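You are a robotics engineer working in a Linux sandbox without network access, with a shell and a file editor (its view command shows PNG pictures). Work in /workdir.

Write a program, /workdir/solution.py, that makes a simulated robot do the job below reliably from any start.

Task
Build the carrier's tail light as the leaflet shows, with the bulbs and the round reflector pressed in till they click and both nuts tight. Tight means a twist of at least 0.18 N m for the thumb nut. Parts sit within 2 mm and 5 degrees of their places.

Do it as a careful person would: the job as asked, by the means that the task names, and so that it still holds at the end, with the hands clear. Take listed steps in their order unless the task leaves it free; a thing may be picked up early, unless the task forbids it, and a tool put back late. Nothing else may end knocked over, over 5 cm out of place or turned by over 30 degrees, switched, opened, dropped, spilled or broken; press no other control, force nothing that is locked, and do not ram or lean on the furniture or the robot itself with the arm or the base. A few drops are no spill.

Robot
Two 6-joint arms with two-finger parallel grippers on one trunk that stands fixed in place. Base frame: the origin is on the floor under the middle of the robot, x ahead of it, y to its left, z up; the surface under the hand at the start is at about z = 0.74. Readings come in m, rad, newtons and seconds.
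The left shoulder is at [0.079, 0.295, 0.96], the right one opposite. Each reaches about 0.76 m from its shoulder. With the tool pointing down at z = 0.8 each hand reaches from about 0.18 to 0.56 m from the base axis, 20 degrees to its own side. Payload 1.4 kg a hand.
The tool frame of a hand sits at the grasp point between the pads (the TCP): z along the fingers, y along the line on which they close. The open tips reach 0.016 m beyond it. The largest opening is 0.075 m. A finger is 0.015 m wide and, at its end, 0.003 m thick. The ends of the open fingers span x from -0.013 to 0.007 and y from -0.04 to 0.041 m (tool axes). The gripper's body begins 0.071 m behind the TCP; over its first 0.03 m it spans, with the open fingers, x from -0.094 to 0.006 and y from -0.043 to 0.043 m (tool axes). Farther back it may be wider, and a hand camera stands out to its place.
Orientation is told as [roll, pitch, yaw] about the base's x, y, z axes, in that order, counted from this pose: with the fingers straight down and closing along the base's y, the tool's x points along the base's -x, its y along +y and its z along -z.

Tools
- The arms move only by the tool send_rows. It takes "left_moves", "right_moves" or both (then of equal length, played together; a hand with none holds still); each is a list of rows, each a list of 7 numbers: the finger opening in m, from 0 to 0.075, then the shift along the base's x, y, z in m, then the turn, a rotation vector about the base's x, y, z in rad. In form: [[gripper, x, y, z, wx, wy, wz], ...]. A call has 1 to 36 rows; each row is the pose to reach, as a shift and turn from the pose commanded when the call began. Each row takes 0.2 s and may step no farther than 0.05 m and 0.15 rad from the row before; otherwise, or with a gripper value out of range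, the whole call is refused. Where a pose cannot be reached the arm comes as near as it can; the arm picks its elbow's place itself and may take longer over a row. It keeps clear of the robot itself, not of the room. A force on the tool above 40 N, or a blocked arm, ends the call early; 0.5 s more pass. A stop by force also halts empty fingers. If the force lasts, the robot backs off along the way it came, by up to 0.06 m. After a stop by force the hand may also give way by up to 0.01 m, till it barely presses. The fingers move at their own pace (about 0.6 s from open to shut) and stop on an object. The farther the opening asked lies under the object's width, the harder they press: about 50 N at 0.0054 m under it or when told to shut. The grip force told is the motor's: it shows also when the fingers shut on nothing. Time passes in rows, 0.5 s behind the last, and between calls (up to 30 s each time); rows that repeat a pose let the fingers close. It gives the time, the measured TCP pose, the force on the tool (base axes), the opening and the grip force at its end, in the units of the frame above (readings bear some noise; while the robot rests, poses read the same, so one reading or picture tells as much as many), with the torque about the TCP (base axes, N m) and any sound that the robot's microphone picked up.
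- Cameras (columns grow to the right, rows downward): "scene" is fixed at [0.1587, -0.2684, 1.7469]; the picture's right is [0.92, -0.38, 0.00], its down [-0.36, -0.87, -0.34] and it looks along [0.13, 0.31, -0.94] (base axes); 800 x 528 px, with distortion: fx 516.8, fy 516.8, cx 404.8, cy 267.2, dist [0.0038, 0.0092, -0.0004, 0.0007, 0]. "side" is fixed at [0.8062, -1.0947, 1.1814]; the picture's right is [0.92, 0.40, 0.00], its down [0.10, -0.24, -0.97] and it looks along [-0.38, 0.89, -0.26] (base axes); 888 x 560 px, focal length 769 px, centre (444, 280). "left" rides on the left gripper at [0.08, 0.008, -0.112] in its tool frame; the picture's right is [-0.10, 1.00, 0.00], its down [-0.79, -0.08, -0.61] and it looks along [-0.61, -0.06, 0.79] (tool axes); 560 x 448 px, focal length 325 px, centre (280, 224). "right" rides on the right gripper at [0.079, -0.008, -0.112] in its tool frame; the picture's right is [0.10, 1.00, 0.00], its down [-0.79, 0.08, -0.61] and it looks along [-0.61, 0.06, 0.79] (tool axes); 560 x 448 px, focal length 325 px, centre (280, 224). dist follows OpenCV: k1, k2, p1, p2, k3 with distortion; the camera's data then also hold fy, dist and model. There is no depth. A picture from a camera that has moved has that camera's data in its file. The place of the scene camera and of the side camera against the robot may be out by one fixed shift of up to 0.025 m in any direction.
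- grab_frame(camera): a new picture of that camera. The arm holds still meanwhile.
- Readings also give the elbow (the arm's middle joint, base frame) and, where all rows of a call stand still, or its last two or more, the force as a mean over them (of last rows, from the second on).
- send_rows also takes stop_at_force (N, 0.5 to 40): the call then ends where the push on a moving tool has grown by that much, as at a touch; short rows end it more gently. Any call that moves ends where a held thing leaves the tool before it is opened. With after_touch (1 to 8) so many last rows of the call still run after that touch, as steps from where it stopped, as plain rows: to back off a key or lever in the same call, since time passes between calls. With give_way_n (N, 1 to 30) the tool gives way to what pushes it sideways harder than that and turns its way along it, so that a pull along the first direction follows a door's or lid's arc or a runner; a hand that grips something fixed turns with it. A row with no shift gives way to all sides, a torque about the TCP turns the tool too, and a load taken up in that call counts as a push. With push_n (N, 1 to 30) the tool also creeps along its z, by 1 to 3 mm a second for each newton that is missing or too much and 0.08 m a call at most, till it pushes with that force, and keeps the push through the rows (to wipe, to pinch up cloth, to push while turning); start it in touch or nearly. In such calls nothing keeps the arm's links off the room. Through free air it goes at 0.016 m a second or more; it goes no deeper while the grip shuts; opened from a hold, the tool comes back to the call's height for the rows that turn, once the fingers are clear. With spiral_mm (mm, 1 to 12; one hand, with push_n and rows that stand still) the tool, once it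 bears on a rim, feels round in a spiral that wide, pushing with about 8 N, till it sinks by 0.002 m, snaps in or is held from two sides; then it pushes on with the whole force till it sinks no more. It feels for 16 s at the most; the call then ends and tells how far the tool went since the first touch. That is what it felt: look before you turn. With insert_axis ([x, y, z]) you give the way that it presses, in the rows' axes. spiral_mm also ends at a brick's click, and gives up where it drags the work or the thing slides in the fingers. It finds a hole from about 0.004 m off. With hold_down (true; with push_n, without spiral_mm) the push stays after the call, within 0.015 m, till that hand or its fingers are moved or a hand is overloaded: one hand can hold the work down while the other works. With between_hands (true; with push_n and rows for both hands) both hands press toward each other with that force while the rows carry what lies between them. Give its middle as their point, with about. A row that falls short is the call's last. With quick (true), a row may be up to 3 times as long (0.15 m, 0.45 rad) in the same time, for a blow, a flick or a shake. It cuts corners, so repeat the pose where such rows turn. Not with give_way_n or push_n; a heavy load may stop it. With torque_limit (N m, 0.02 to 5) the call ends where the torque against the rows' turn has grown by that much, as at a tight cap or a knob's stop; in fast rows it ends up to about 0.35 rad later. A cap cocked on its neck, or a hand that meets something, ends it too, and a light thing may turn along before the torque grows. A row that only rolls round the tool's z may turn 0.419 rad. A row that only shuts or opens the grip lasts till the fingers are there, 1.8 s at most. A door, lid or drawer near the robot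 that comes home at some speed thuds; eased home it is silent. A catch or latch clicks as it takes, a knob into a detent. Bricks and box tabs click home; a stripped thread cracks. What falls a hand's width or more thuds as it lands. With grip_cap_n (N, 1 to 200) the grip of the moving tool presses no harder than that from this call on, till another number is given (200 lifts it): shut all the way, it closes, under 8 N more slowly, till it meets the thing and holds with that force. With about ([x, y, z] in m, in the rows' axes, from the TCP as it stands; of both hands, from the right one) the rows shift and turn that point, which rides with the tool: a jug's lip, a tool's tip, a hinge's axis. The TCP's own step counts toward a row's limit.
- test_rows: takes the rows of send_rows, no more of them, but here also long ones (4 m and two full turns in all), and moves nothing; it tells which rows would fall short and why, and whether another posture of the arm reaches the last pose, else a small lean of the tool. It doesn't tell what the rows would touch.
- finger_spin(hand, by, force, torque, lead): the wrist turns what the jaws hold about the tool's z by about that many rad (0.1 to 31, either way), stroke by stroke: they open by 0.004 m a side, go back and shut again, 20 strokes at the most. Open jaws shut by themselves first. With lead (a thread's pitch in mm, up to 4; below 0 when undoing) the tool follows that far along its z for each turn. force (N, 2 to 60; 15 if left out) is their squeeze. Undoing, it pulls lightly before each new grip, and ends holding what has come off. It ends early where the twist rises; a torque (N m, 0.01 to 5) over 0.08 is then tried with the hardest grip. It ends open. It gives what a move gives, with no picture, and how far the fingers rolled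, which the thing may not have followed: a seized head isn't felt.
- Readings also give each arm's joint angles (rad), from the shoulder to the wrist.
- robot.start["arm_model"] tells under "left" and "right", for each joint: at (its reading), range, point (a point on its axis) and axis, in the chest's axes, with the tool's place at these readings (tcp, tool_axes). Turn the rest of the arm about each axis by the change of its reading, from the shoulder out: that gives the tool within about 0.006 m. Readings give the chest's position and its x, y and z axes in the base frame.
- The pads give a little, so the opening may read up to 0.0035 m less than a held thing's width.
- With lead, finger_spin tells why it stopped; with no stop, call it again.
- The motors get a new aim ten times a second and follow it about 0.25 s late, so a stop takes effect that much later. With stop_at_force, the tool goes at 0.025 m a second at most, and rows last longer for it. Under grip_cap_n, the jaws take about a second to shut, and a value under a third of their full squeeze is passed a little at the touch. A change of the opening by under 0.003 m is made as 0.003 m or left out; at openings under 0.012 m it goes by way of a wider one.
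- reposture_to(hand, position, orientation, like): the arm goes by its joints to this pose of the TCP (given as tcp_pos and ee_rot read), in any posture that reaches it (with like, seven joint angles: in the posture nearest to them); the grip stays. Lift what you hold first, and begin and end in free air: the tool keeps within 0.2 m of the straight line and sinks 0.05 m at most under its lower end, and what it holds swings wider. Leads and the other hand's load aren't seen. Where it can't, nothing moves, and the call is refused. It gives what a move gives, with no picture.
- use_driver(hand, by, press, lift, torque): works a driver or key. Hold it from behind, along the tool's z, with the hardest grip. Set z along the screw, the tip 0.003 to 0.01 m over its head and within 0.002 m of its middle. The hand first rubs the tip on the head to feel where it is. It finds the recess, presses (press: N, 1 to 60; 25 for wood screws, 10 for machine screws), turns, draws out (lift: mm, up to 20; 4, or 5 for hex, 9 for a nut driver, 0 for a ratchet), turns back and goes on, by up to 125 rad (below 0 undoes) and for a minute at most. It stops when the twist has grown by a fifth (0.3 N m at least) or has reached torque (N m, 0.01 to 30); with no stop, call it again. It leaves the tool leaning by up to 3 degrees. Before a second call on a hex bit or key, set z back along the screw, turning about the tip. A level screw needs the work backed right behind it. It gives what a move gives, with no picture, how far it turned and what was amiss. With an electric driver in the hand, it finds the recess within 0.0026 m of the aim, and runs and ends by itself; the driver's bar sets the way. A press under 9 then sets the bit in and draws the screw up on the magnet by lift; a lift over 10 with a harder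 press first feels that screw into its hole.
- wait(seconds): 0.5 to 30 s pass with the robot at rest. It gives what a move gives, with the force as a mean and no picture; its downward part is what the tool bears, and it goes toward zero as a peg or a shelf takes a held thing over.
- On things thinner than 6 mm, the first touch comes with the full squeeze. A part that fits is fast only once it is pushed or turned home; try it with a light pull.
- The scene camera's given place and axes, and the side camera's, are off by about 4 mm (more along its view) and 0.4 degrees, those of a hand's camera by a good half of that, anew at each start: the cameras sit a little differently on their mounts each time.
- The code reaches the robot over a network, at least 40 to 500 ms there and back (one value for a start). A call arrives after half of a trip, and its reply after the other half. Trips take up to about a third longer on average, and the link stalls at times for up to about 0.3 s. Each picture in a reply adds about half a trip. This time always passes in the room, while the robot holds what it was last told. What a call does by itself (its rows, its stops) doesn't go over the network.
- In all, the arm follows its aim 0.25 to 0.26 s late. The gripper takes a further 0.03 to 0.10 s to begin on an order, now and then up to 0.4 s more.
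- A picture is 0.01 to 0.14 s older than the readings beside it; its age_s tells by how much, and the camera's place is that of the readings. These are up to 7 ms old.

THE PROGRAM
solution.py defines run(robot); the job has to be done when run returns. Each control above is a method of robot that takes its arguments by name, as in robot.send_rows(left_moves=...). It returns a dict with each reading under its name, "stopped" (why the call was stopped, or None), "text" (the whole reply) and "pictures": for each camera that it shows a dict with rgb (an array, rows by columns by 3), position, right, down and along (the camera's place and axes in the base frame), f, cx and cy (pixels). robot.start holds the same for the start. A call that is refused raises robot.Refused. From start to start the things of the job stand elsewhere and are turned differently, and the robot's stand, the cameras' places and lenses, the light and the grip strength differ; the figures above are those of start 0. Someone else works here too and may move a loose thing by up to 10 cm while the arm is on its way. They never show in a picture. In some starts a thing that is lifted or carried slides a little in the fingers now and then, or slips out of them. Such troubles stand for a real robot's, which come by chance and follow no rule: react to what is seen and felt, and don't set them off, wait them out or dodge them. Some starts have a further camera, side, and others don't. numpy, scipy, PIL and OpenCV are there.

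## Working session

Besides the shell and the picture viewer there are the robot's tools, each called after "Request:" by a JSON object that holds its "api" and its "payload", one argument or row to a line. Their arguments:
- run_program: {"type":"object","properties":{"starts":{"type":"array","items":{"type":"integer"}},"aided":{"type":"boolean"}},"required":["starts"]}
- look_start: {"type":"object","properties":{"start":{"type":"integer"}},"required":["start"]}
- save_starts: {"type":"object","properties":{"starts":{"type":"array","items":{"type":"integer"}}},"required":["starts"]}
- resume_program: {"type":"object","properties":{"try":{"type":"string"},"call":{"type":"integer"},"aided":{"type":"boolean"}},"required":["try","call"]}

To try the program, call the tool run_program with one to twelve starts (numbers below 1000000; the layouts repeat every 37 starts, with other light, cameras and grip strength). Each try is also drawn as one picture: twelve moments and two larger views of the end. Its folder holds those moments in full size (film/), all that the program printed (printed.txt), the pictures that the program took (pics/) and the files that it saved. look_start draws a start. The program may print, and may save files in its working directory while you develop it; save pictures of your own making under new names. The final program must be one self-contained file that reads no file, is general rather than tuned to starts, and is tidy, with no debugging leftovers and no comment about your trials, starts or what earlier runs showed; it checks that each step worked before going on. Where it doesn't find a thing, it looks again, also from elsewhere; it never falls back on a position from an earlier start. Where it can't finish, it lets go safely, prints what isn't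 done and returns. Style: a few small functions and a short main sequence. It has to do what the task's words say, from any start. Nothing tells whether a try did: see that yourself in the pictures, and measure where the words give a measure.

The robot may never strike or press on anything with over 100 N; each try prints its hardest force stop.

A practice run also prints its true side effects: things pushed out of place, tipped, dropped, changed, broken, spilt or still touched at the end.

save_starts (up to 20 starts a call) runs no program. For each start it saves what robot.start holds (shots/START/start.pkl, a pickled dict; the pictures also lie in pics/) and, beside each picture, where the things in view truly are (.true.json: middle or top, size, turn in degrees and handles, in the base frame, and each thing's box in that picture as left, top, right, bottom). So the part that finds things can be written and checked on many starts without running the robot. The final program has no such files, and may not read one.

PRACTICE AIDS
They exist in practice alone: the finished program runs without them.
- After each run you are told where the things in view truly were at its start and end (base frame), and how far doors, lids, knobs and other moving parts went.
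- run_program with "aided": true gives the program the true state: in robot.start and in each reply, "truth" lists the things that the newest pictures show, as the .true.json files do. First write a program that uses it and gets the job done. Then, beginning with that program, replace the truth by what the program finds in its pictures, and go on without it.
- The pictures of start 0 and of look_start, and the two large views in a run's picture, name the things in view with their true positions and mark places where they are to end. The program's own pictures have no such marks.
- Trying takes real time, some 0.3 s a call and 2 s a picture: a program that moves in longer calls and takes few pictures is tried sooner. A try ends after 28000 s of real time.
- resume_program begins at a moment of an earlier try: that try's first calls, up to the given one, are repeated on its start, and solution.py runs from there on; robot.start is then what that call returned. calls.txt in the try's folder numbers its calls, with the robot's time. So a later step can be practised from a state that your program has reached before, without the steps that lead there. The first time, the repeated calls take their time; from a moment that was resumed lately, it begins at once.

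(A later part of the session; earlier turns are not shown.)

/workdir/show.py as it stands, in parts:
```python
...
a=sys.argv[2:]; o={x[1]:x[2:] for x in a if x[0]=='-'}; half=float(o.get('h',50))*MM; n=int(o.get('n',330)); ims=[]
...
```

View /workdir/runs/041_start108/film.png

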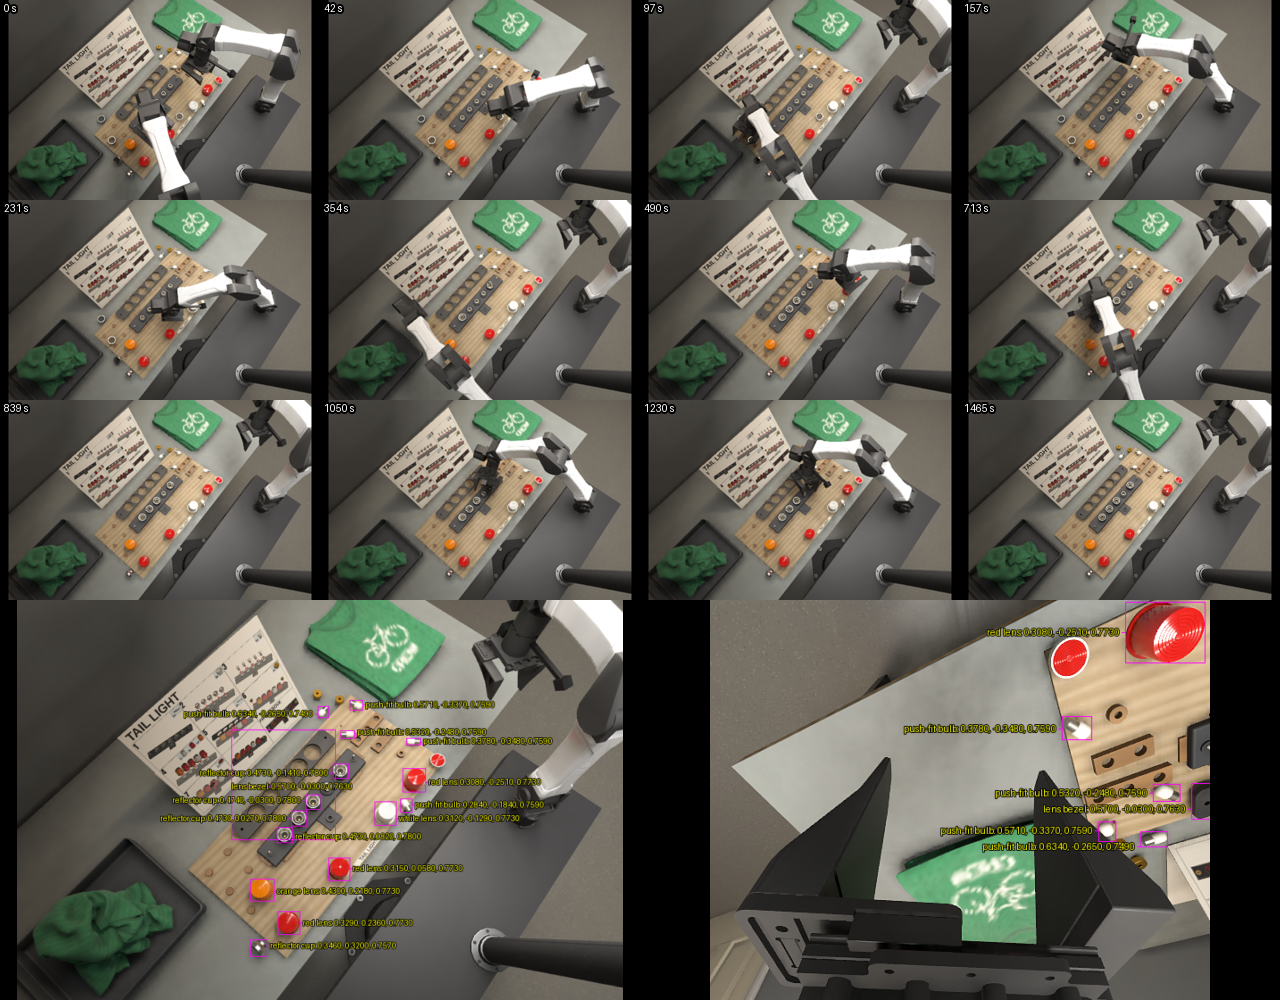

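```bash
cd /workdir && grep -n "EXAMINE FAILED\|FIND\|FOUND" -B4 runs/041_start108/trace.txt | grep -n "look\|EXAMINE\|FIND\|FOUND" | cut -c1-200 | head -70; cat src/d_finding.py
```

```text
3:3:FIND False
6:45- #45 look l ok tool [-142.9 354.5 817.4] corr [-0.8 -0.4 0.5] n 31 1.00
8:47- #47 look l ok tool [-115.8 321.2 811.7] corr [-0.2 -0.0 0.5] n 44 0.99
9:48:   EXAMINE FAILED cup chrome [-126.6 349.8 758.0] tilt 71 belief 0.24 moved 2.4 ['cup[-127.0 350.0 757.0] t76 z[0.729, 0.785]']
11:50- #49 look l ok tool [72.9 315.7 818.9] corr [-1.5 0.4 0.1] n 70 0.86
13:52- #51 look l ok tool [111.2 325.0 820.7] corr [0.0 -0.4 0.3] n 31 0.73
14:53:   EXAMINE FAILED cup chrome [86.1 295.6 765.0] tilt 73 belief 0.12 moved 9.5 []
16:55- #53 look l ok tool [101.7 243.8 823.9] corr [-0.3 -1.6 0.2] n 98 0.89
18:57- #55 look l ok tool [69.6 260.3 812.4] corr [-0.4 0.4 0.3] n 96 0.93
19:58:   EXAMINE FAILED cup chrome [91.8 227.1 765.4] tilt 76 belief 0.14 moved 8.8 []
21:60- #57 look l ok tool [20.7 222.8 866.2] corr [1.0 0.3 -0.5] n 168 0.90
23:62- #59 look l ok tool [-1.3 273.6 856.4] corr [-0.4 0.4 -0.1] n 128 0.88
24:63:   EXAMINE FAILED cup chrome [15.6 233.4 766.0] tilt 23 belief 0.14 moved 6.0 []
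27:103- #99 look l ok tool [-139.7 353.6 819.2] corr [-0.1 0.1 -0.0] n 34 1.00
29:105- #101 look l ok tool [-115.5 320.8 810.5] corr [0.1 -0.0 0.0] n 44 0.99
30:106:   EXAMINE FAILED cup chrome [-125.9 350.5 757.1] tilt 70 belief 0.23 moved 0.8 ['cup[-127.0 350.0 757.0] t76 z[0.729, 0.785]']
32:108- #103 look l ok tool [76.2 325.0 824.1] corr [-0.6 -0.8 -0.1] n 34 0.78
34:110- #105 look l ok tool [111.2 334.5 820.6] corr [0.7 -0.4 0.2] n 44 0.79
35:111:   EXAMINE FAILED cup chrome [84.3 314.3 763.7] tilt 74 belief 0.18 moved 9.5 []
37:113- #107 look l ok tool [8.0 222.6 867.6] corr [-0.3 -0.1 -0.3] n 154 0.95
39:115- #109 look l ok tool [6.1 276.8 860.2] corr [0.1 0.5 0.1] n 196 0.88
40:116:   EXAMINE FAILED cup chrome [15.8 234.4 766.0] tilt 24 belief 0.16 moved 2.7 []
41:117:FOUND lens[-157.9 88.2 773.1] lens[-164.9 -221.0 772.9] lens[-144.1 266.2 772.6] missing [('cup', 'chrome')]
44:373- #306 look l ok tool [-13.7 84.6 835.7] corr [-0.1 -0.3 -0.1] n 110 0.85
47:376:FIND False
50:416- #346 look l ok tool [71.6 310.7 820.2] corr [-0.3 -1.1 -0.0] n 86 0.86
52:418- #348 look l UNLOCATED tool [107.1 324.6 816.1] corr [0.0 0.0 0.0] n 28 0.67
53:419:   EXAMINE FAILED cup chrome [86.8 294.8 764.9] tilt 72 belief 0.12 moved 8.9 []
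55:421- #350 look l ok tool [99.0 241.3 822.0] corr [-0.1 -1.2 0.1] n 114 0.93
57:423- #352 look l ok tool [70.3 257.3 813.5] corr [-0.3 -0.3 -0.1] n 103 0.91
58:424:   EXAMINE FAILED cup chrome [92.0 227.3 765.9] tilt 76 belief 0.14 moved 8.2 []
61:466- #394 look l ok tool [-139.4 354.3 818.0] corr [0.0 -0.1 0.3] n 35 1.00
63:468- #396 look l ok tool [-115.6 319.8 811.4] corr [-0.1 -0.2 0.2] n 51 0.99
64:469:   EXAMINE FAILED cup chrome [-126.0 350.2 757.3] tilt 70 belief 0.22 moved 1.0 ['cup[-127.0 350.0 757.0] t76 z[0.729, 0.785]']
66:471- #398 look l ok tool [-61.1 298.7 821.7] corr [-0.6 -0.1 -0.0] n 122 0.92
68:473- #400 look l ok tool [-90.2 323.9 815.3] corr [0.0 -0.5 0.1] n 89 0.83
69:474:   EXAMINE FAILED cup chrome [-58.9 302.6 765.7] tilt 27 belief 0.11 moved 11.1 []
71:476- #402 look l ok tool [18.9 247.6 863.2] corr [0.5 1.3 0.3] n 139 0.95
73:478- #404 look l ok tool [39.3 209.4 812.6] corr [0.0 0.6 0.1] n 128 0.88
74:479:   EXAMINE FAILED cup chrome [19.9 233.9 766.3] tilt 23 belief 0.14 moved 6.7 []
75:480:FOUND missing [('cup', 'chrome')]
from c_vision import *


# ------------------------------------------------------------------ finding the loose parts

# The tilts (degrees) at which each kind of part can rest, on the flat or across the board's edge.
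RESTS = {'cup': (0, 24, 72, 180), 'bulb': (0, 90), 'lens': (0, 14, 93, 180), 'nut': (0, 60, 90, 180),
         'reflector': (0, 25, 180), 'bezel': (-30, -12, 0, 12, 30)}
BEZEL_LEVELS = (BOARD, BEZEL_REST[2], SEATS['lens'][0][2] + SHAPES['lens'].height)
# Kind and colour in the order of the search: their number, and the circles (height, radius) that they show.
KIT = {('bezel', ''): (1, []),
       ('lens', 'red'): (3, [(48, 22.5)]), ('lens', 'orange'): (1, [(48, 22.5)]), ('lens', 'white'): (1, [(48, 22.5)]),
       ('reflector', 'red'): (1, [(17, 19)]), ('nut', 'brass'): (2, [(17, 12)]),
       ('bulb', 'white'): (5, [(10, 9.7), (27, 9.7)]), ('cup', 'chrome'): (5, [(22, 17), (14, 14)])}


def ramp(value, low, high):
    return np.clip((value - low) / (high - low), 0, 1)


@lru_cache(maxsize=20)
def colour_cue(view, colour, radius):
    """For each pixel, how much it looks like part of a thing of this colour and size, from 0 to 1."""
    red, green, blue = np.moveaxis(view.smooth.astype(np.float32) + 5, -1, 0)
    redness, yellowness = 1 - green / red, 1 - blue / green
    if colour == 'red':
        return ramp(redness, 0.55, 0.65)
    if colour == 'orange':
        return ramp(yellowness, 0.5, 0.65) * ramp(redness, 0.2, 0.3) * ramp(redness, 0.7, 0.6)
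    if colour == 'brass':
        return ramp(yellowness - redness, 0.12, 0.25) * ramp(redness, 0.45, 0.35) * ramp(redness, -0.12, -0.04)
    if colour == 'white':
        width = np.ones(int(3 * radius * view.f / max(view.eye[2] - BOARD, 0.12)), np.uint8)
        around = cv2.morphologyEx(np.where(view.open, blue, 260), cv2.MORPH_OPEN, np.outer(width, width))
        return ramp(blue / around, 1.07, 1.27) * ramp(yellowness, 0.22, 0.15)
    return ramp(redness, 0.55, 0.45)


def resting(kind, place, tilt, heading):
    """The part with its middle over the place and its lowest point as high as the place."""
    shape, pose = SHAPES[kind], turn(Z, heading) @ turn(Y, tilt)
    if kind == 'bezel':
        return Part(kind, shift(place + abs(np.sin(tilt)) * shape.width / 2 * Z) @ pose)
    pose[:3, 3] = place - pose[:3, 2] * shape.height / 2
    pose[2, 3] = place[2] + (shape.section @ [np.sin(tilt), -np.cos(tilt)]).max()
    return Part(kind, pose)


def rests(part):
    """The ways in which the part may lie about where it is: in a seat, leaning in a cup, or on each of the levels there."""
    kind, place = part.kind, part.middle
    for seat in (shift(seat) for seat in SEATS[kind] if norm((place - seat)[:2]) < 0.02):
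        yield Part(kind, seat)
        for tilt, heading in itertools.product((25, 40, 55, 90) * (kind == 'bulb'), np.arange(0, 360, 30) * DEG):
            yield Part(kind, seat @ turn(Z, heading) @ shift([7 * MM, 0, 24 * MM]) @ turn(Y, tilt * DEG) @ shift(-18 * MM * Z))
    under = FIXTURE_SOLIDS[distance(place * [1, 1, 0], FIXTURE_SOLIDS) < 0]
    levels = {*ground(place + ring_edge(0, 0, 0, 12 * MM)[:, :3]), *under[under[:, 2] > 0.01, 6]}
    tilts = RESTS[kind] + ((75, 105) if kind == 'bulb' and len(levels) > 1 else ())
    for level, tilt in itertools.product(BEZEL_LEVELS if kind == 'bezel' else levels, np.array(tilts) * DEG):
        if kind == 'bezel':
            headings = np.arctan2(*part.pose[1::-1, 0]) + np.arange(-4, 5) * DEG
        else:
            headings = np.linspace(0, 2 * np.pi, 1 + int(20 * np.sin(tilt) + 0.5), endpoint=False)
        yield from (resting(kind, np.r_[place[:2], level], tilt, heading) for heading in headings)


def rest_doubt(part):
    """How far a part that was guessed so may be off: hardly in tilt if it stands square."""
    tilt = 1 if abs(part.axis[2]) > 0.995 else 5
    return doubt_of(np.array([3, 3, 0.5 + 0.4 * tilt]), np.array([tilt, tilt, 10]))


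def worth(view, points):
    """How good the view is for each of these points; zero where it doesn't show them."""
    sight = view.eye - points
    return view.sees(points) * unit(sight)[..., 2] ** 2 / (norm(sight) + 0.1) ** 2


def best_views(views, place, solids, count=4):
    around = place + 15 * MM * np.array([0 * X, X, -X, Y, -Y])
    worths = [(worth(view, around) * ~hidden(around, view.eye, solids)).mean() for view in views]
    return [views[k] for k in np.argsort(worths)[::-1][:count] if worths[k] > 0.25 * max(worths)]


def likeness(part, views, offsets=np.zeros((1, 3)), solids=None, every=1):
    """How well the part's lines lie along the views' edges if it is shifted by each offset: the mean
    (up to 1), and the sum of what each point has over chance."""
    total, count = 0, 3
    for view in views:
        points, directions = (rows[::every] for rows in part.lines(view.eye))
        seen = slice(None) if solids is None else ~hidden(points, view.eye, solids)
        pixels, normals = view.project(points[seen], directions[seen])
        moved = pixels[:, None] + view.pixels(part.middle + offsets) - view.pixels(part.middle)
        x, y = np.moveaxis(np.clip(moved + 0.5, 0, np.array(view.open.shape[::-1]) - 1).astype(int), -1, 0)
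        total += (view.broad_edges if every > 1 else view.edges)[y, x, direction_index(normals)[:, None]].sum(0) / 100
        count += 0.8 * view.open[y, x].sum(0, dtype=int) + 0.2 * len(pixels)
    return total / count, total - 0.2 * count


def best_shifts(parts, views, offsets):
    """Each part shifted to where it fits the views best; the best first."""
    scores = np.array([likeness(part, views, offsets, every=2)[1] for part in parts])
    return [parts[k].at(shift(offsets[scores[k].argmax()]) @ parts[k].pose) for k in np.argsort(-scores.max(1))]


def colour_share(part, views):
    """How much of the part's coloured end has that colour in the views."""
    size = part.shape
    core = carry(part.pose, np.vstack([ring_edge(0, 0, z * size.height, size.radius / 2)[:, :3] for z in (0.6, 0.85)]))
    shares = [view.sample(colour_cue(view, part.colour, size.radius), view.pixels(core))[view.sees(core)] for view in views]
    return np.concatenate([[0], *shares]).mean()


def possible(part):
    """Whether the part can lie so: not inside the board or something fixed on it, and a bulb in a cup
    either standing in the socket or with its glass on the rim."""
    height = part.middle[2]
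    if part.kind == 'bulb' and part.off_seat < 0.02:
        aside = part.at(part.pose @ shift(9 * MM * Z)).off_seat
        return height > 0.7895 if aside > 8 * MM else height > 0.782 and aside < 4 * MM and part.axis[2] > 0.99
    return height > 0.772 or part.kind in ('bezel', 'reflector') or distance(part.middle, FIXTURE_SOLIDS).min() > 5.5 * MM


def belief(part, views, solids=None):
    """How sure it is that the part lies so, up to 1, and the weight of that evidence."""
    colour = ramp(colour_share(part, views), -0.1, 0.4) if part.colour else 1
    return np.ravel(likeness(part, views, solids=solids)) * colour * possible(part)


def identify(part, views, solids):
    """The belief in, and the pose of, the part as it fits best near where it is thought to be."""
    if part.kind != 'bezel':
        views = best_views(views, part.middle + part.shape.height / 2 * Z, solids)
        solids = solids[distance(part.middle, solids) < 0.09]
    if not views:
        return 0, part

    def weight(option):
        return belief(option, views, solids)[1] * (1.3 if option.axis[2] > 0.997 else 1)

    guesses, steps = [part, *(part.at(rest.pose) for rest in rests(part))], np.arange(-12, 13, 2) * MM
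    guesses = [part, *filter(possible, best_shifts(guesses, views, grid(steps, steps, 0)))][:7]
    parts = [fit_part(guess, views, rest_doubt(guess), solids, (4, 3, 2, 2)) for guess in guesses]
    best = max(parts, key=weight)
    if part.kind == 'bezel':  # its holes also fit when it is taken to lie one or two of them along
        guesses = [best.at(best.pose @ shift(along * Y)) for along in SOCKETS]
        best = max((fit_part(guess, views, rest_doubt(guess), solids) for guess in guesses), key=weight)
    return belief(best, views, solids)[0], best


def promise(kind, colour, places, views, known):
    """For each place, how much the views show a round thing there, of this size and colour and not yet known."""
    around = np.arange(16) * np.pi / 8
    rays, ways = np.c_[np.cos(around), np.sin(around)], np.arange(16) % 8
    circles = np.array(KIT[kind, colour][1]) * MM
    rims, cores, weights = np.zeros((3, len(circles), len(places))) + np.array([0, 0, 0.5])[:, None, None]
    for view in views:
        new = view.open.copy()
        for part in known:
            view.blot(new, part.lines(view.eye)[0], 2)
        cue = cv2.blur(colour_cue(view, colour, SHAPES[kind].radius) * new, (7, 7))
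        edges = cv2.GaussianBlur(view.broad_edges.astype(np.float32) * new[..., None], (0, 0), 1.0) / 100
        for k, (height, radius) in enumerate(circles):
            seen = view.sample(new, view.pixels(places + height * Z)) > 0
            points = places[seen] + height * Z
            pixels, weight = view.pixels(points)[:, None], worth(view, points)
            spokes = rays * (radius * view.f / norm(view.eye - points))[:, None, None]
            x, y = np.moveaxis(np.clip(pixels + spokes + 0.5, 0, np.array(new.shape[::-1]) - 1).astype(int), -1, 0)
            rims[k, seen] += weight * edges[y, x, ways].mean(1)
            cores[k, seen] += weight * view.sample(cue, pixels + spokes[:, ::4] / 2).mean(1)
            weights[k, seen] += weight
    return (np.maximum(rims, 0) * cores / weights ** 2).max(0)


def apart(part, others):
    return all(distance(part.middle, np.array([other.solid()]))[0] > 4 * MM for other in others)


def search(kind, colour, places, views, known, tries):
    """The parts of one kind and colour that may lie at the places, with the belief in each; the surest first."""
    solids = np.array([*FIXTURE_SOLIDS, *(part.solid() for part in known)])
    if kind == 'bezel':
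        xs, ys = np.arange(-0.17, 0.24, 0.004), np.arange(-0.14, 0.14, 0.004)
        views = sorted(views, key=lambda view: -worth(view, places[::50]).mean())[:6]
        guesses = [find_flat(kind, views, xs, ys, z, np.arange(-40, 41, 2)) for z in BEZEL_LEVELS]
        return [max((identify(guess, views, solids) for guess in guesses), key=lambda option: option[0])]
    hope, options, found = promise(kind, colour, places, views, known), [], []
    while len(options) < tries and hope.max() > 0.02:
        place = places[hope.argmax()]
        hope[norm(places - place) < 0.6 * SHAPES[kind].radius + 0.012] = 0
        options.append(identify(replace(resting(kind, place, 0, 0), colour=colour), views, solids))
    for score, part in sorted(options, key=lambda option: -option[0]):
        if score > 0.15 and apart(part, known + [other for _, other in found]):
            found.append((score, part))
    return found


def find_flat(kind, views, xs, ys, z, turns):
    """The leaflet or the bezel, standing at one of these places and turns, fitted to the views."""
    options = []
    for spin in turn(Z, turns * DEG):
        places, score = grid(xs, ys, z), 0
        for view in views:
            points, directions = (rows[::4] for rows in Part(kind, shift(places.mean(0)) @ spin).lines(view.eye))
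            ways = direction_index(view.project(points, directions)[1])
            score += sum(view.sample(view.broad_edges[..., k], view.pixels(places + point - places.mean(0))).astype(int)
                         for k, point in zip(ways, points))
        options.append((score.max(), shift(places[score.argmax()]) @ spin))
    guess = Part(kind, max(options, key=lambda option: option[0])[1])
    return fit_part(guess, views, doubt_of(np.array([5, 5, 1]), np.array([0.3, 0.3, 2])), FIXTURE_SOLIDS)
```

```bash
cd /workdir && cat src/c_vision.py; cat show.py; cat dv.py; cat tmp/ex0.py
```

```text
from b_models import *


# ------------------------------------------------------------------ fitting models to pictures

class View:
    """A picture, the pose of its camera, and the pixels that nothing of the robot covers."""

    def __init__(self, picture, pose):
        self.rgb, self.f, self.pose = picture['rgb'], picture['f'], pose
        self.centre = np.array([picture['cx'], picture['cy']]) - 0.5
        if 'dist' in picture:
            lens = np.array([[self.f, 0, self.centre[0]], [0, picture.get('fy', self.f), self.centre[1]], Z])
            plain = lens.copy()
            plain[1, 1] = self.f
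            self.rgb = cv2.undistort(self.rgb, lens, np.array(picture['dist'], float), None, plain)
        self.smooth = cv2.GaussianBlur(self.rgb, (0, 0), 0.8)
        self.open = np.zeros(self.rgb.shape[:2], np.uint8)
        self.open[4:-4, 4:-4] = 1

    @property
    def eye(self):
        return self.pose[:3, 3]

    @cached_property
    def edges(self):
        return edge_maps(self, 0.3)

    @cached_property
    def broad_edges(self):
        return cv2.dilate(self.edges.astype(np.int16), np.ones((3, 3))).astype(np.int8)

    def pixels(self, points):
        seen = (points - self.eye) @ self.pose[:3, :3]
        return self.f * seen[..., :2] / np.maximum(seen[..., 2:], MM) + self.centre

    def sample(self, image, pixels):
        x, y = np.moveaxis(np.clip(pixels + 0.5, 0, np.array(image.shape[1::-1]) - 1).astype(int), -1, 0)
        return image[y, x]

    def sees(self, points):
        return self.sample(self.open, self.pixels(points)) > 0

    def blot(self, mask, points, margin):
        """Clears from the mask what lies within the points' hull, or within margin pixels of it."""
        if len(points):
            hull = cv2.convexHull(np.clip(self.pixels(points), -3000, 3000).round().astype(np.int32))
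            cv2.fillConvexPoly(mask, hull, 0)
            cv2.polylines(mask, [hull], True, 0, 2 * margin + 1)

    def project(self, points, directions):
        """The pixels of points on lines, and the unit normals of those lines in the picture."""
        pixels = self.pixels(points)
        return pixels, unit(self.pixels(points + 0.1 * MM * directions) - pixels)[:, ::-1] * [1, -1]

    def match(self, points, directions, reach):
        """For each point on a line: how many pixels off the nearest strong edge lies, how far to
        trust that, and how that distance changes as the point shifts."""
        if not len(points):
            return np.zeros(0), np.zeros(0), np.zeros((0, 3))
        pixels, normals = self.project(points, directions)
        steps = np.arange(-reach - 1.5, reach + 1.6, 0.5)
        colours = 0
        for aside in (-1.2, 0, 1.2):
            at = (pixels + aside * normals[:, ::-1] * [1, -1])[:, None] + steps[:, None] * normals[:, None]
            colours += cv2.remap(self.smooth, at.astype(np.float32), None, cv2.INTER_CUBIC) / 3
        steps, contrast = steps[2:-2], norm(colours[:, 4:] - colours[:, :-4])
        left, middle, right = contrast[:, :-2], contrast[:, 1:-1], contrast[:, 2:]
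        peaks = (middle >= left) * (middle > right) * np.sqrt(middle) * np.exp(-(steps[1:-1] / reach) ** 2)
        best = np.arange(len(points)), peaks.argmax(1)
        a, b, c = left[best], middle[best], right[best]
        offsets = steps[1:-1][best[1]] + np.clip(0.25 * (a - c) / np.minimum(a - 2 * b + c, -1e-6), -0.5, 0.5)
        seen = (points - self.eye) @ self.pose[:3, :3]
        slopes = self.f / seen[:, 2:] * np.c_[normals, -dot(normals, seen[:, :2]) / seen[:, 2]]
        return offsets, np.clip((b - 6) / 30, 0, 1) * (peaks[best] > 0), slopes @ self.pose[:3, :3].T


def adjust(prior, doubt, measure, reaches, start=None):
    """The pose that agrees best with a prior of this covariance and with the edges. measure(pose,
    reach) gives their offsets, weights and derivatives. Gives the pose, its covariance, and how much
    of the edges' length was found in place."""
    pose, firmness = prior if start is None else start, inverse(doubt)
    for reach in reaches:
        offsets, trust, slopes = measure(pose, reach)
        step = np.zeros(6)
        for _ in range(4):
            weighted = slopes.T * trust / (1 + ((offsets - slopes @ step) / (0.35 * reach)) ** 2) / 0.5
            spread = inverse(weighted @ slopes + firmness)
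            step = spread @ (weighted @ offsets + firmness @ between(pose, prior))
        pose = nudge(pose, step)
    return pose, spread, np.sqrt(trust) * (abs(offsets - slopes @ step) < 1)


def shown(lines, view, solids):
    """Those of the points and directions that the view shows."""
    points, directions = lines
    seen = view.sees(points)
    seen[seen] = ~hidden(points[seen], view.eye, solids)
    return points[seen], directions[seen]


def edge_maps(view, blur):
    """For each of eight directions, how much more edge there is along it than across it (up to 100).
    All clear edges count alike, and each only along its ridge."""
    image = view.smooth.astype(np.float32)
    gx, gy = cv2.Sobel(image, -1, 1, 0) / 8, cv2.Sobel(image, -1, 0, 1) / 8
    xx, xy, yy = (cv2.transform(a * b, np.ones((1, 3))) for a, b in ((gx, gx), (gx, gy), (gy, gy)))
    faint = 4 + (cv2.blur(image.mean(2), (15, 15)) / 32) ** 2
    scale = view.open / (np.maximum(xx + yy, 2 * cv2.GaussianBlur(xx + yy, (0, 0), 2)) + faint)
    maps = [cv2.GaussianBlur(((xx - yy) * np.cos(a) + 2 * xy * np.sin(a)) * scale, (0, 0), blur)
            for a in np.arange(8) * np.pi / 4]
    return (np.dstack(maps) * 100).astype(np.int8)


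def direction_index(normals):
    return np.round(np.arctan2(normals[:, 1], normals[:, 0]) * 8 / np.pi).astype(int) % 8


def rough_cameras(view, doubt, span=48):
    """A few poses of the camera, drawn by its covariance and then panned, that put the board's edges
    near those in the picture."""
    maps = np.pad(edge_maps(view, 2.5), ((span, span), (span, span), (0, 0))).transpose(2, 0, 1).copy()
    given, options = view.pose, []
    points, directions = (rows[::2] for rows in silhouette(FIXTURE_EDGES, view.eye))
    for step in np.random.default_rng(0).multivariate_normal(np.zeros(6), 1.5 * doubt, 200):
        view.pose = nudge(given, step)
        seen = view.sees(points)
        pixels, normals = view.project(points[seen], directions[seen])
        score = np.zeros((span + 1, span + 1), np.int32)
        for (x, y), k in zip(pixels.round().astype(int), direction_index(normals)):
            score += maps[k, y:y + 2 * span + 1:2, x:x + 2 * span + 1:2]
        y, x = np.array(np.unravel_index(score.argmax(), score.shape)) * 2 - span
        options.append((score.max(), view.pose @ turn(np.array([y, -x, 0]) / view.f / 1.1)))
    view.pose = given
    return [pose for _, pose in sorted(options, key=lambda option: -option[0])[:5]]


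def locate_camera(view, doubt, solids):
    """Corrects the view's pose by the board's edges. Gives the covariance, or None if they don't fit."""
    prior = view.pose
    rough = np.trace(doubt[3:, 3:]) + np.trace(doubt[:3, :3]) / 0.25 ** 2 > 0.035 ** 2

    def measure(pose, reach):
        view.pose = pose
        points, directions = shown(silhouette(FIXTURE_EDGES, view.eye), view, solids)
        offsets, trust, slopes = view.match(points, directions, reach)
        return offsets, trust, -np.c_[slopes, np.cross(points - view.eye, slopes)]

    if rough:
        fits = [adjust(prior, doubt, measure, (9, 7, 5, 4, 3, 2, 2), start) for start in rough_cameras(view, doubt)]
    else:
        fits = [adjust(prior, doubt, measure, (6, 4, 3, 2))]
    pose, spread, view.found = max(fits, key=lambda fit: fit[2].sum())
    found, share = view.found.sum(), view.found.mean() if len(view.found) else 0
    enough = ((60, 0.8), (100, 0.66)) if rough else ((16, 0.72), (25, 0.6), (120, 0.48))
    good = any(found > least and share > part for least, part in enough)
    view.pose = pose if good else prior
    return spread if good else None


def fit_part(part, views, doubt, solids, reaches=(5, 3, 2, 2)):
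    """The part moved to fit the views."""
    lift = shift(part.shape.height / 2 * Z)

    def measure(centre, reach):
        trial, rows = part.at(centre @ inverse(lift)), []
        for view in views:
            points, directions = shown(trial.lines(view.eye), view, solids)
            offsets, trust, slopes = view.match(points, directions, reach)
            trust *= min(1, 20 / (len(points) + 1))
            rows.append((offsets, trust, np.c_[slopes, np.cross(points - trial.middle, slopes)]))
        return map(np.concatenate, zip(*rows))

    return part.at(adjust(part.pose @ lift, doubt, measure, reaches)[0] @ inverse(lift))


def doubt_of(mm, degrees):
    return np.diag(np.r_[np.ones(3) * mm * MM, np.ones(3) * degrees * DEG] ** 2)


def camera_pose(picture):
    pose = shift(picture['position'])
    pose[:3, :3] = Rotation.from_matrix(np.c_[picture['right'], picture['down'], picture['along']]).as_matrix()
    return pose


def grid(xs, ys, z):
    return np.array(list(itertools.product(xs, ys, [z])))


def find_board(picture):
    """The robot's base in the board's frame, from a picture of the fixed camera."""
    view = View(picture, camera_pose(picture))
    red, _, blue = np.moveaxis(view.smooth.astype(np.float32), -1, 0)
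    warmth = (red - blue) / (red + blue + 20)
    wood = np.clip((warmth - np.median(warmth)) * 10, 0, 1)
    maps = edge_maps(view, 2.0) / np.float32(100)
    edges = FIXTURE_EDGES[(FIXTURE_EDGES[:, 9] > 0) | (FIXTURE_EDGES[:, 2] == BOARD)][::5]
    inside = grid((-0.17, -0.11, -0.05, 0.053), np.linspace(-0.31, 0.31, 10), BOARD)
    outside = np.vstack([grid((-0.02, 0.02, -0.21, 0.155), np.linspace(-0.17, 0.17, 7), BOARD),
                         grid(np.linspace(-0.17, 0.12, 6), (-0.345, 0.345), BOARD)])
    places, options = grid(np.arange(0.25, 0.7, 0.005), np.arange(-0.25, 0.25, 0.005), 0), []
    for spin in turn(Z, np.arange(-15, 16, 3) * DEG):
        ways = direction_index(view.project(carry(spin, edges[:, :3]) + 0.45 * X, carry(spin, edges[:, 3:6]))[1])
        cues = [(maps[..., k], point, 1) for k, point in zip(ways, edges[:, :3])]
        cues += [(wood, point, 1) for point in inside] + [(wood, point, -1) for point in outside]
        score = sum(sign * view.sample(image, view.pixels(places + carry(spin, point))) for image, point, sign in cues)
        options.append((score.max(), shift(places[score.argmax()]) @ spin))
    return inverse(max(options, key=lambda option: option[0])[1])
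"""show.py RUN [-r] [-hHALF_MM] [-nPX] [-cCOLS] N... : zoom round the TCP (or whole with -h0), models overlaid unless -r"""
from dv import *
a=sys.argv[2:]; o={x[1]:x[2:] for x in a if x[0]=='-'}; half=float(o.get('h',50))*MM; n=int(o.get('n',330)); ims=[]
for k in [x for x in a if x[0]!='-']:
    v=view(sys.argv[1],k); P=[] if 'r' in o else [p for p in [v.held] if p]+v.parts
    c=np.array(eval(o['p']))*MM if 'p' in o else carry(v.tool,float(o.get('z',20))*MM*Z)[0]
    if half: ims.append(close(v,c,half,P,n,k,'r' not in o))
    else:
        im=v.rgb.copy()
        for p in P: dots(im,v.pixels(p.lines(v.eye)[0]))
        if 'r' not in o: dots(im,v.pixels(shown(silhouette(FIXTURE_EDGES,v.eye),v,v.solids)[0]),(255,0,255))
        cv2.putText(im,k,(2,14),0,.45,(0,255,255)); ims.append(im)
save('/workdir/tmp/show.png',sheet(ims,min(len(ims),int(o.get('c',4 if half else 2)))))
"""offline helpers for logs written by dev/log.py"""
import sys,glob,pickle,time; sys.path[:0]=['/workdir/src']
from util import save,truth,load
from util import grid as sheet
import importlib,os
for f in sorted(glob.glob('/workdir/src/[a-z]_*.py')): globals().update(vars(importlib.import_module(os.path.basename(f)[:-3])))
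__name__='dv'
np.set_printoptions(precision=1,suppress=True,linewidth=200)
def unpack(d):
    v=View(dict(rgb=cv2.imdecode(d['png'],1),f=d['f'],cx=d['centre'][0]+.5,cy=d['centre'][1]+.5),d['pose']); v.open=cv2.imdecode(d['open'],0); v.d=d; v.tool=d['tool']; v.located=d['located']; return v
def log(run): return pickle.load(open(f'/workdir/runs/{run}/log.pkl','rb'))
def dots(im,uv,c=(0,255,0),r=1.):
    for u in uv:
        if abs(u).max()<1e4: cv2.circle(im,tuple((u*8).round().astype(int)),int(8*r),c,-1,cv2.LINE_AA,3)
    return im
def close(v,c,half,parts=(),n=240,label='',fix=False):
    m=v.pixels(c); sc=n/(2*half*v.f/norm(v.eye-c)); A=np.array([[sc,0,n/2-sc*m[0]],[0,sc,n/2-sc*m[1]]]); im=cv2.warpAffine(v.rgb,A,(n,n),flags=cv2.INTER_CUBIC)
    if fix: dots(im,v.pixels(shown(silhouette(FIXTURE_EDGES,v.eye),v,FIXTURE_SOLIDS)[0])@A[:,:2].T+A[:,2],(255,0,255),1.2)
    for p,col in zip(parts,[(0,255,0),(0,200,255),(255,255,0)]*9): dots(im,v.pixels(p.lines(v.eye)[0])@A[:,:2].T+A[:,2],col,1.2)
    cv2.putText(im,str(label),(2,14),0,.45,(0,255,255)); return im
RUNS={0:'006_start0',**{s:f'007_start{s}' for s in (1,6,13,19,20,26,27,29,33,34,36)}}
def survey_views(s):
    D=log(RUNS[s])['views']; bad={19:(5,6,7),6:(15,)}.get(s,())
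    return [unpack(d) for k,d in enumerate(D) if d['located'] and k not in (0,9)+bad]
def true_parts(s):
    T=truth(s%37); o=np.array([t['centre'] for t in T if t['name']=='lens bezel'][0])*[1,1,0]-[.097,0,0]
    return [dict(t,kind=t['name'].split()[-1],at=np.array(t['centre'])-o) for t in T]
def mosaic(V,z=.757,res=.001):
    xs=np.arange(.33,-.27,-res); ys=np.arange(.45,-.45,-res)
    P=np.stack(np.meshgrid(xs,ys,[z],indexing='ij'),-1)[:,:,0]
    best=np.full(P.shape[:2],-9.); M=np.zeros(P.shape,np.uint8)
    for v in V:
        uv=v.pixels(P).astype(np.float32); ok=v.sample(v.open,uv)>0
        sc=np.where(ok,unit(v.eye-P)[...,2],-9); im=cv2.remap(v.rgb,uv,None,cv2.INTER_LINEAR)
        M[sc>best]=im[sc>best]; best=np.maximum(best,sc)
    return M
def close_cases(starts=(37,38,50,56,66,71,73)):
    for s in starts:
        L=log(f'008_start{s}'); T=true_parts(s); P=[Part(*p) for p in L['parts']]
        for kind,colour,mid,nums in L['pairs']:
            V=[unpack(L['views'][k]) for k in nums]
            if len(V)<2: continue
            t=min([t for t in T if t['kind']==kind] or [None],key=lambda t:t and norm(t['at']-mid))
            colour=colour or {'cup':'chrome','bulb':'white'}[kind]
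            yield s,kind,colour,mid,V,np.array([*FIXTURE_SOLIDS,*[p.solid() for p in P if norm(p.middle-mid)>.001]]),t
def rundir(r): return sorted(glob.glob(f'/workdir/runs/{int(r):03d}_*'))[0] if str(r).isdigit() else sorted(glob.glob(f'/workdir/runs/*{r}'))[-1]
def view(r,n):
    v=unpack(pickle.load(open(f'{rundir(r)}/views/{n}.pkl','rb'))); v.parts=[Part(*p) for p in v.d['parts']]; v.held=v.d['held'] and Part(v.d['held'][0],v.tool@v.d['held'][1]); v.solids=v.d['solids']; return v
# replay of logged examine calls
from dv import *
import re
def cases(pattern,want):
    for d in sorted(glob.glob('runs/'+pattern)):
        run=d[5:]; looks=[]; o=pickle.load(open(sorted(glob.glob(d+'/ck/*.pkl'))[0],'rb'))[2]['origin']
        for l in open(d+'/trace.txt'):
            m=re.match(r' #(\d+) look',l)
            if m: looks.append(int(m.group(1)))
            m=re.match(r'   (examined|EXAMINE FAILED) (\w+) (\w*) \[([^\]]*)\] tilt (\d+) belief (\S+) moved (\S+)',l)
            if m:
                kind,mid=m.group(2),np.array(m.group(4).split(),float)/1e3
                if not want(kind,mid,run): continue
                V=[view(run,n) for n in looks[-(4 if kind=='bezel' else 2):]]
                P=[p for p in V[-1].parts if p.kind==kind and not p.seated and abs(norm(p.middle-mid)*1e3-float(m.group(7)))<.3]
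                if not P: continue
                solids=np.array([*FIXTURE_SOLIDS,*[p.solid() for p in V[-1].parts if p is not P[0]]])
                T=[t for t in V[-1].d['truth'] or [] if t['name'].endswith(kind)]
                t=min(T,key=lambda t:norm(np.array(t['centre'])-o-mid)) if T else None
                yield run,looks[-1],P[0],V,solids,(float(m.group(6)),mid,int(m.group(5))),t and (np.array(t['centre'])-o,t['tilt'])
if sys.argv[0].endswith('ex0.py'):
  n=0; ims=[]; t0=time.time()
  for run,k,p,V,solids,old,t in cases(sys.argv[1],lambda kind,mid,run:kind==sys.argv[2] and (kind=='bezel' or norm((mid-SEATS[kind])[:,:2]).min()<.03)):
    s,q=identify(p,V,solids); n+=1; tilt=angle(q.axis,Z)/DEG
    if norm(q.middle-old[1])>.0015 or abs(tilt-old[2])>3 or t and norm(q.middle-t[0])>.003:
        print(run,k,'old %.2f'%old[0],old[1]*1e3,old[2],'new %.2f'%s,q.middle*1e3,round(tilt),'true',t and (t[0]*1e3,t[1]))
        ims+=[close(v,q.middle,.2 if p.kind=='bezel' else .035,[q],260,k) for v in V[:2]]
  print(n,time.time()-t0)
  if ims: save('tmp/show.png',sheet(ims[:24],6))
```

```bash
cd /workdir && ./py show.py 041_start108 -r -h40 "-p(-127,350,757)" 45 47 394 396 && cp tmp/show.png tmp/a.png && ./py show.py 041_start108 -r -h40 "-p(0,-56,775)" $(grep -B6 "tilt 180 belief 0.42\|tilt 19 belief 0.38" runs/041_start108/trace.txt | grep " look " | sed 's/ #\([0-9]*\).*/\1/' | head -4) && ./py -c "
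import cv2,numpy as np
cv2.imwrite('tmp/show.png',np.vstack([cv2.imread('tmp/a.png'),cv2.imread('tmp/show.png')]))"; cat src/b_models.py | sed -n 1,280p
```

```text
from a_geometry import *


# ------------------------------------------------------------------ what the things look like
# All places are in the board's frame: the origin lies on the floor under the middle of the
# housing, x points across the housing toward the leaflet, y along it to the left.

TABLE, BOARD, HOUSING = 0.740, 0.749, 0.7626
BOARD_X, BOARD_Y = (-0.1923, 0.1361), 0.3292
SOCKETS = 0.056 * np.arange(2, -3, -1)
STUDS, THREAD_PITCH = (0.168, -0.168), 0.001
SOCKET_TOP, STUD_TOP, TAB_TOP, TAB_X = 0.7804, 0.787, 0.7635, -0.057
RACKS = ((0.027, 3), (-0.028, 2))
RACK_Y, RACK_PITCH, RACK_TOP = -0.268, 0.042, 0.759
# Where the foot of each kind of part is when it is home, from left to right.
SEATS = {'cup': [(0, y, 0.769) for y in SOCKETS], 'bulb': [(0, y, 0.769) for y in SOCKETS],
         'lens': [(0, y, 0.763) for y in SOCKETS], 'bezel': [(0, 0, 0.766)], 'nut': [(0, y, 0.775) for y in STUDS],
         'reflector': [(TAB_X, 0, 0.756)]}
BEZEL_REST = np.array([0.097, 0, 0.759])


def line_edge(a, b, outward, rounding, face):
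    """Edge points, one a row: place, direction, the side face's normal, the rounding radius and,
    where the side face differs in shade from the top, its height."""
    a, b = np.array(a), np.array(b)
    count = max(2, int(norm(b - a) / (5 * MM)))
    points = a + np.outer(np.arange(count) + 0.5, b - a) / count - rounding * (outward + Z)
    return np.c_[points, np.tile([*unit(b - a), *outward, rounding, face], (count, 1))]


def ring_edge(x, y, z, radius, face=0.0):
    """The top edge of a boss or, with a radius below zero, of a hole."""
    count = int(8 + abs(radius) / MM)
    around = (np.arange(count) + 0.5) * 2 * np.pi / count
    out = np.c_[np.cos(around), np.sin(around), 0 * around]
    return np.c_[[x, y, z] + radius * out, np.cross(Z, out), out, 0 * around, 0 * around + face]


def box_edges(x0, x1, y0, y1, z, face=0.0, rounding=0.0, corner=2 * MM):
    sides = [((x, y0 + corner, z), (x, y1 - corner, z), normal) for x, normal in ((x0, -X), (x1, X))]
    sides += [((x0 + corner, y, z), (x1 - corner, y, z), normal) for y, normal in ((y0, -Y), (y1, Y))]
    return np.vstack([line_edge(*side, rounding, face) for side in sides])


def block(x0, x1, y0, y1, top):
    """An upright solid as a row: middle, half sizes, turn, rounding radius, top, slope of the top."""
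    return [(x0 + x1) / 2, (y0 + y1) / 2, (x1 - x0) / 2, (y1 - y0) / 2, 0, 0, top, 0]


def post(x, y, radius, top):
    return [x, y, 0, 0, 0, radius, top, 0]


def fixture():
    """The edges and the solids of the board with the housing in its cleats."""
    boxes = [(*BOARD_X, -BOARD_Y, BOARD_Y, BOARD)]
    boxes += [(x - 0.0142, x + 0.0142, RACK_Y - half, RACK_Y + half, RACK_TOP)
              for x, holes in RACKS for half in [holes * RACK_PITCH / 2 - 0.0037]]
    for side in (1, -1):
        boxes += [(*sorted([0.034 * s, 0.0425 * s]), *sorted([0.0841 * side, 0.1575 * side]), 0.7536)
                  for s in (1, -1)]
        boxes += [(-0.0193, 0.0193, *sorted([0.187 * side, 0.1957 * side]), 0.7536)]
    housing, tab = (-0.033, 0.033, -0.186, 0.186, HOUSING), (-0.079, -0.028, -0.025, 0.025, 0.755)
    posts = [(0, y, SOCKET_TOP, 0.011) for y in SOCKETS] + [(0, y, STUD_TOP, 0.002) for y in STUDS]
    posts += [(TAB_X, 0, TAB_TOP, 0.0107), (-0.093, -0.27, 0.758, 0.01)]
    posts += [(0.0901 - 0.072 * (k // 2), 0.302 - 0.068 * (k % 2), 0.7505, 0.0104) for k in range(5)]
    holes = [(0, y, SOCKET_TOP, -0.0077) for y in SOCKETS] + [(TAB_X, 0, TAB_TOP, -0.0045)]
    holes += [(x, RACK_Y + RACK_PITCH * (k - (n - 1) / 2), RACK_TOP, -0.0077) for x, n in RACKS for k in range(n)]
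    edges = [box_edges(*box, face=box[4] - BOARD or BOARD - TABLE) for box in boxes]
    edges += [box_edges(-0.1907, -0.1773, -0.055, 0.055, BOARD, face=1)]
    edges += [box_edges(*housing, 0, 3 * MM, 6 * MM), box_edges(*tab, 0, 2 * MM, 4 * MM)]
    edges += [ring_edge(x, y, z, r, face=z - BOARD + 4 * MM) for x, y, z, r in posts + holes]
    rails = [(0.0685, 0.1245, y - 0.0035, y + 0.0035, BEZEL_REST[2]) for y in (0.085, -0.085)]
    solids = [block(*box) for box in boxes + rails + [housing, tab]] + [post(x, y, max(r, 5 * MM), z) for x, y, z, r in posts]
    return np.vstack(edges), np.array(solids)


FIXTURE_EDGES, FIXTURE_SOLIDS = fixture()
# The table, and the space that the tray of cloths and the folded shirt take beside the board.
FURNITURE = [block(-2, 2, -2, 2, TABLE), block(0.028, 0.32, 0.367, 0.8, 0.782), block(0.06, 0.3, 0.41, 0.8, 0.88),
             block(0.025, 0.38, -0.8, -0.367, 0.772)]


def silhouette(edges, eye):
    """Those edge points that show as one clear line, with their directions."""
    sight = unit(eye - edges[:, :3])
    facing = dot(sight, edges[:, 6:9])
    clear = (facing < 0) | (facing * edges[:, 10] > 0.008 * norm(eye - edges[:, :3]))
    edges, sight = edges[clear], sight[clear]
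    out = unit(np.cross(edges[:, 3:6], sight))
    out *= np.sign(dot(out, edges[:, 6:9] + Z))[:, None]
    return edges[:, :3] + out * edges[:, 9:10], edges[:, 3:6]


def distance(points, solids):
    """From each point to each solid; below zero inside."""
    x, y, half_x, half_y, yaw, radius, top, slope = solids.T.astype(np.float32)
    points = points[..., None, :].astype(np.float32)
    dx, dy, c, s = points[..., 0] - x, points[..., 1] - y, np.cos(yaw), np.sin(yaw)
    u, v = abs(c * dx + s * dy) - half_x, abs(c * dy - s * dx) - half_y
    beside = np.sqrt(np.maximum(u, 0) ** 2 + np.maximum(v, 0) ** 2) + np.minimum(np.maximum(u, v), 0) - radius
    above = (points[..., 2] - top - slope * (c * dx + s * dy)) / np.sqrt(1 + slope ** 2)
    return np.where((beside > 0) & (above > 0), np.sqrt(beside ** 2 + above ** 2), np.maximum(beside, above))


def hidden(points, eye, solids):
    """Whether a solid stands between the eye and each point."""
    steps = np.r_[2, 4, 7, 11, 16, 23, 31, 40, 52, 66, 85:400:25] * MM
    rays = points[:, None] + steps[:, None] * unit(eye - points)[:, None]
    inside = (rays[..., 2] < solids[:, 6].max(initial=0)) & (steps < norm(eye - points)[:, None])
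    inside[inside] = (distance(rays[inside], solids) < -0.3 * MM).any(1)
    return inside.any(1)


def ground(points):
    on_board = (BOARD_X[0] < points[..., 0]) & (points[..., 0] < BOARD_X[1]) & (abs(points[..., 1]) < BOARD_Y)
    return np.where(on_board, BOARD, TABLE)


class Shape:
    """A turned part. Its section runs from the foot round the outside to the top, as
    (radius, height) in mm, with a third number where the corner shows as a line."""

    def __init__(self, *section):
        self.section = np.array([corner[:2] for corner in section]) * MM
        self.marked = [len(corner) > 2 for corner in section]
        self.radius, self.height = self.section.max(0)
        self.inside = np.zeros((400, 400), np.uint8)
        cv2.fillPoly(self.inside, [np.round(self.section * 4000).astype(np.int32) + [0, 1]], 1)

    @lru_cache(maxsize=None)
    def outline(self, degrees):
        """The points and directions of its lines, seen from the x side, so far off its axis."""
        eye = self.height / 2 * Z + 0.2 * (np.sin(degrees * DEG) * X + np.cos(degrees * DEG) * Z)
        runs = np.roll(self.section, -1, 0) - self.section
        normals = unit(runs[:, ::-1] * [1, -1])
        points, directions, sources = [], [], []
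        for k, (r, z) in enumerate(self.section):
            ring = ring_edge(0, 0, z, r)
            before, after = (dot(eye - ring[:, :3], n[0] * ring[:, 6:9] + n[1] * Z) > 0 for n in normals[[k - 1, k]])
            convex = normals[k - 1] @ runs[k] < 0
            shows = (r > 0) & ((convex & (before != after)) | (self.marked[k] & before & after))
            points += [*ring[shows, :3]]
            directions += [*ring[shows, 3:6]]
            cosine = (r - normals[k, 1] * (eye[2] - z) / max(normals[k, 0], 1e-9)) / max(eye[0], 1e-9)
            if normals[k, 0] > 0 and abs(cosine) < 1:
                count = int(norm(runs[k]) / (3 * MM) + 0.5)
                for side, i in itertools.product((1, -1), range(count)):
                    plane = np.array([[cosine, side * np.sqrt(1 - cosine ** 2), 0], Z])
                    points.append((self.section[k] + runs[k] * (i + 0.5) / count) @ plane)
                    directions.append(unit(runs[k]) @ plane)
            sources += [k] * (len(points) - len(sources))
        points, directions = np.array(points), np.array(directions)
        rays = points[:, None] + np.arange(1, 60, 0.7)[:, None] * MM * unit(eye - points)[:, None]
        cells = np.clip(np.stack([rays[..., 2] * 4000 + 1.5, norm(rays[..., :2]) * 4000 + 1.5]), 0, 399).astype(int)
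        seen = self.inside[cells[0], cells[1]].sum(1) < 3
        points, directions, sources = points[seen], directions[seen], np.array(sources)[seen]
        sight = unit(points - eye)
        normals = unit(np.cross(directions, sight))
        gaps = 0.2 * (sight[:, None] - sight)
        alike = (norm(gaps) < 3 * MM) & (abs(dot(gaps, normals)) < 1.2 * MM) & (abs(normals @ normals.T) > 0.9)
        single = ~(alike & (sources[:, None] < sources)).any(1)
        return points[single], directions[single]


SHAPES = {
    'cup': Shape((11.6, 0, 1), (14.3, 0, 1), (14.3, 7, 1), (18.1, 15, 1), (18.1, 22, 1), (16, 22, 1), (16, 15), (11.8, 7)),
    'bulb': Shape((0, 0), (6.3, 0), (7.2, 1), (7.2, 15, 1), (9.3, 16), (9.3, 29), (7.6, 33), (4, 35.2), (0, 36)),
    'lens': Shape((21, 0, 1), (26.4, 0), (26.4, 2.7, 1), (23.6, 2.7), (22.5, 46.5, 1), (0, 48), (0, 45), (21, 45)),
    'nut': Shape((3.3, 0, 1), (7, 0, 1), (7, 8, 1), (12.2, 8, 1), (12.2, 19, 1), (3, 19, 1)),
    'reflector': Shape((0, 0), (4, 0), (4, 8), (20, 8), (20, 17, 1), (17.5, 17, 1), (0, 18)),
}


class Bezel:
    """The flat frame; its own x runs across it and its origin is in the middle of its underside."""
    width, length, height, radius = 0.058, 0.3666, 0.009, 0.185
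    edges = np.vstack([box_edges(-width / 2, width / 2, -length / 2, length / 2, height, height, corner=12 * MM)]
                      + [ring_edge(0, y, 0.009, -0.0242, 0.009) for y in SOCKETS]
                      + [ring_edge(0, y, 0.009, -0.0033, 0.009) for y in STUDS])


class Leaflet:
    """The leaning sheet; its origin is in the middle of its foot."""
    width, length, height, radius = 0.15, 0.42, 0.258, 0.25
    edges = box_edges(0, 0.298, -0.21, 0.21, 0, face=1)
    edges[:, :9] = (edges[:, :9].reshape(-1, 3) @ turn(Y, -60 * DEG)[:3, :3].T).reshape(-1, 9)


SHAPES.update(bezel=Bezel(), leaflet=Leaflet())


@dataclass(eq=False)
class Part:
    kind: str
    pose: np.ndarray
    colour: str = ''
    seated: bool = False
    mishaps: int = 0
    doubted: bool = False

    @property
    def shape(self):
        return SHAPES[self.kind]

    @property
    def axis(self):
        return self.pose[:3, 2]

    @property
    def middle(self):
        return self.pose[:3, 3] + self.axis * self.shape.height / 2

    @property
    def marks(self):
        """The points of its foot that have to come over their places."""
        return carry(self.pose, np.outer([1, -1], SOCKETS[0] * Y) if self.kind == 'bezel' else 0 * X)

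    @property
    def off_seat(self):
        """How far aside of the nearest seat for its kind it is."""
        return norm((self.middle - SEATS[self.kind])[:, :2]).min()

    @property
    def near_seat(self):
        return self.off_seat < 0.015

    def at(self, pose):
        return replace(self, pose=pose)

    def lines(self, eye):
        if self.kind in ('bezel', 'leaflet'):
            pose = self.pose
            points, directions = silhouette(self.shape.edges, carry(inverse(pose), eye)[0])
        else:
            pose = frame(self.pose[:3, 3], self.axis, eye - self.middle)
            points, directions = self.shape.outline(2 * round(angle(unit(eye - self.middle), self.axis) / DEG / 2))
        return carry(pose, points), directions @ pose[:3, :3].T

    def balls(self):
        """Points on its skin, as balls of no size."""
        if self.kind == 'bezel':
            points = self.shape.edges[::6, :3] * [1, 1, 0]
        else:
            rims = self.shape.section[cv2.convexHull(self.shape.section.astype(np.float32), returnPoints=False)[:, 0]]
            points = np.vstack([ring_edge(0, 0, z, r)[::3, :3] for r, z in rims if r])
        return np.c_[carry(self.pose, points), np.zeros(len(points))]

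    def solid(self):
        shape, (x, y, z) = self.shape, self.middle
        yaw = np.arctan2(*self.pose[1::-1, 0])
        if self.kind == 'bezel':
            return [x, y, shape.width / 2, shape.length / 2, yaw, 0, z + shape.height / 2, 0]
        if self.kind == 'leaflet':
            x, y, _ = carry(self.pose, shape.width / 2 * X)[0]
            return [x, y, shape.width / 2, shape.length / 2, yaw, 0, z, shape.height / shape.width]
        flat = norm(self.axis[:2])
        top = self.pose[2, 3] + (shape.section @ [flat, self.axis[2]]).max()
        length = max(flat * shape.height / 2 - 0.4 * flat * shape.radius, 0)
        return [x, y, length, 0, np.arctan2(*self.axis[1::-1]), shape.radius, top, 0]


# The finger by its height along the tool: z, x of its back edge, thickness (mm).
FINGER = np.array([(16, -6, 3), (11, -11, 3.7), (5, -17, 5), (-3, -24, 7), (-10, -30, 9), (-17, -36, 11), (-25, -43, 13),
                   (-33, -50, 15.5), (-40, -56, 18), (-45, -66, 20), (-50, -77, 22), (-56, -88, 24), (-71, -94, 27)]) * MM
WRIST_MOTOR = np.array([(35, 0, -74, 37), (66, 0, -74, 37)]) * MM  # as balls that ride with the wrist's bend
BODY_POINTS = np.array(list(itertools.product(np.linspace(-94, 6, 4), np.linspace(-43, 43, 5), (-71, -101)))) * MM


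def finger_points(opening, side):
    return np.array([(x, side * (opening / 2 + share * thick), z) for z, back, thick in FINGER
                     for x, share in ((back, 0), (back, 0.5), (back, 1), (back / 2, 1), (7 * MM, 0), (7 * MM, 1))])


def hand_balls(opening):
    """The hand as balls (x, y, z, radius) in the tool's frame."""
    skin = np.vstack([finger_points(opening, 1), finger_points(opening, -1), BODY_POINTS])
    camera = [(88, y, -123, 17) for y in (-8, 8)] + [(x, 0, -124, 10) for x in (15, 35, 55)]
    wrist = [(-44, 0, -125, 34), (-44, 0, -170, 45), (-80, 0, -175, 40), (-44, 0, -215, 45)]
    return np.vstack([np.c_[skin, np.zeros(len(skin))], np.array(camera + wrist) * MM])
```

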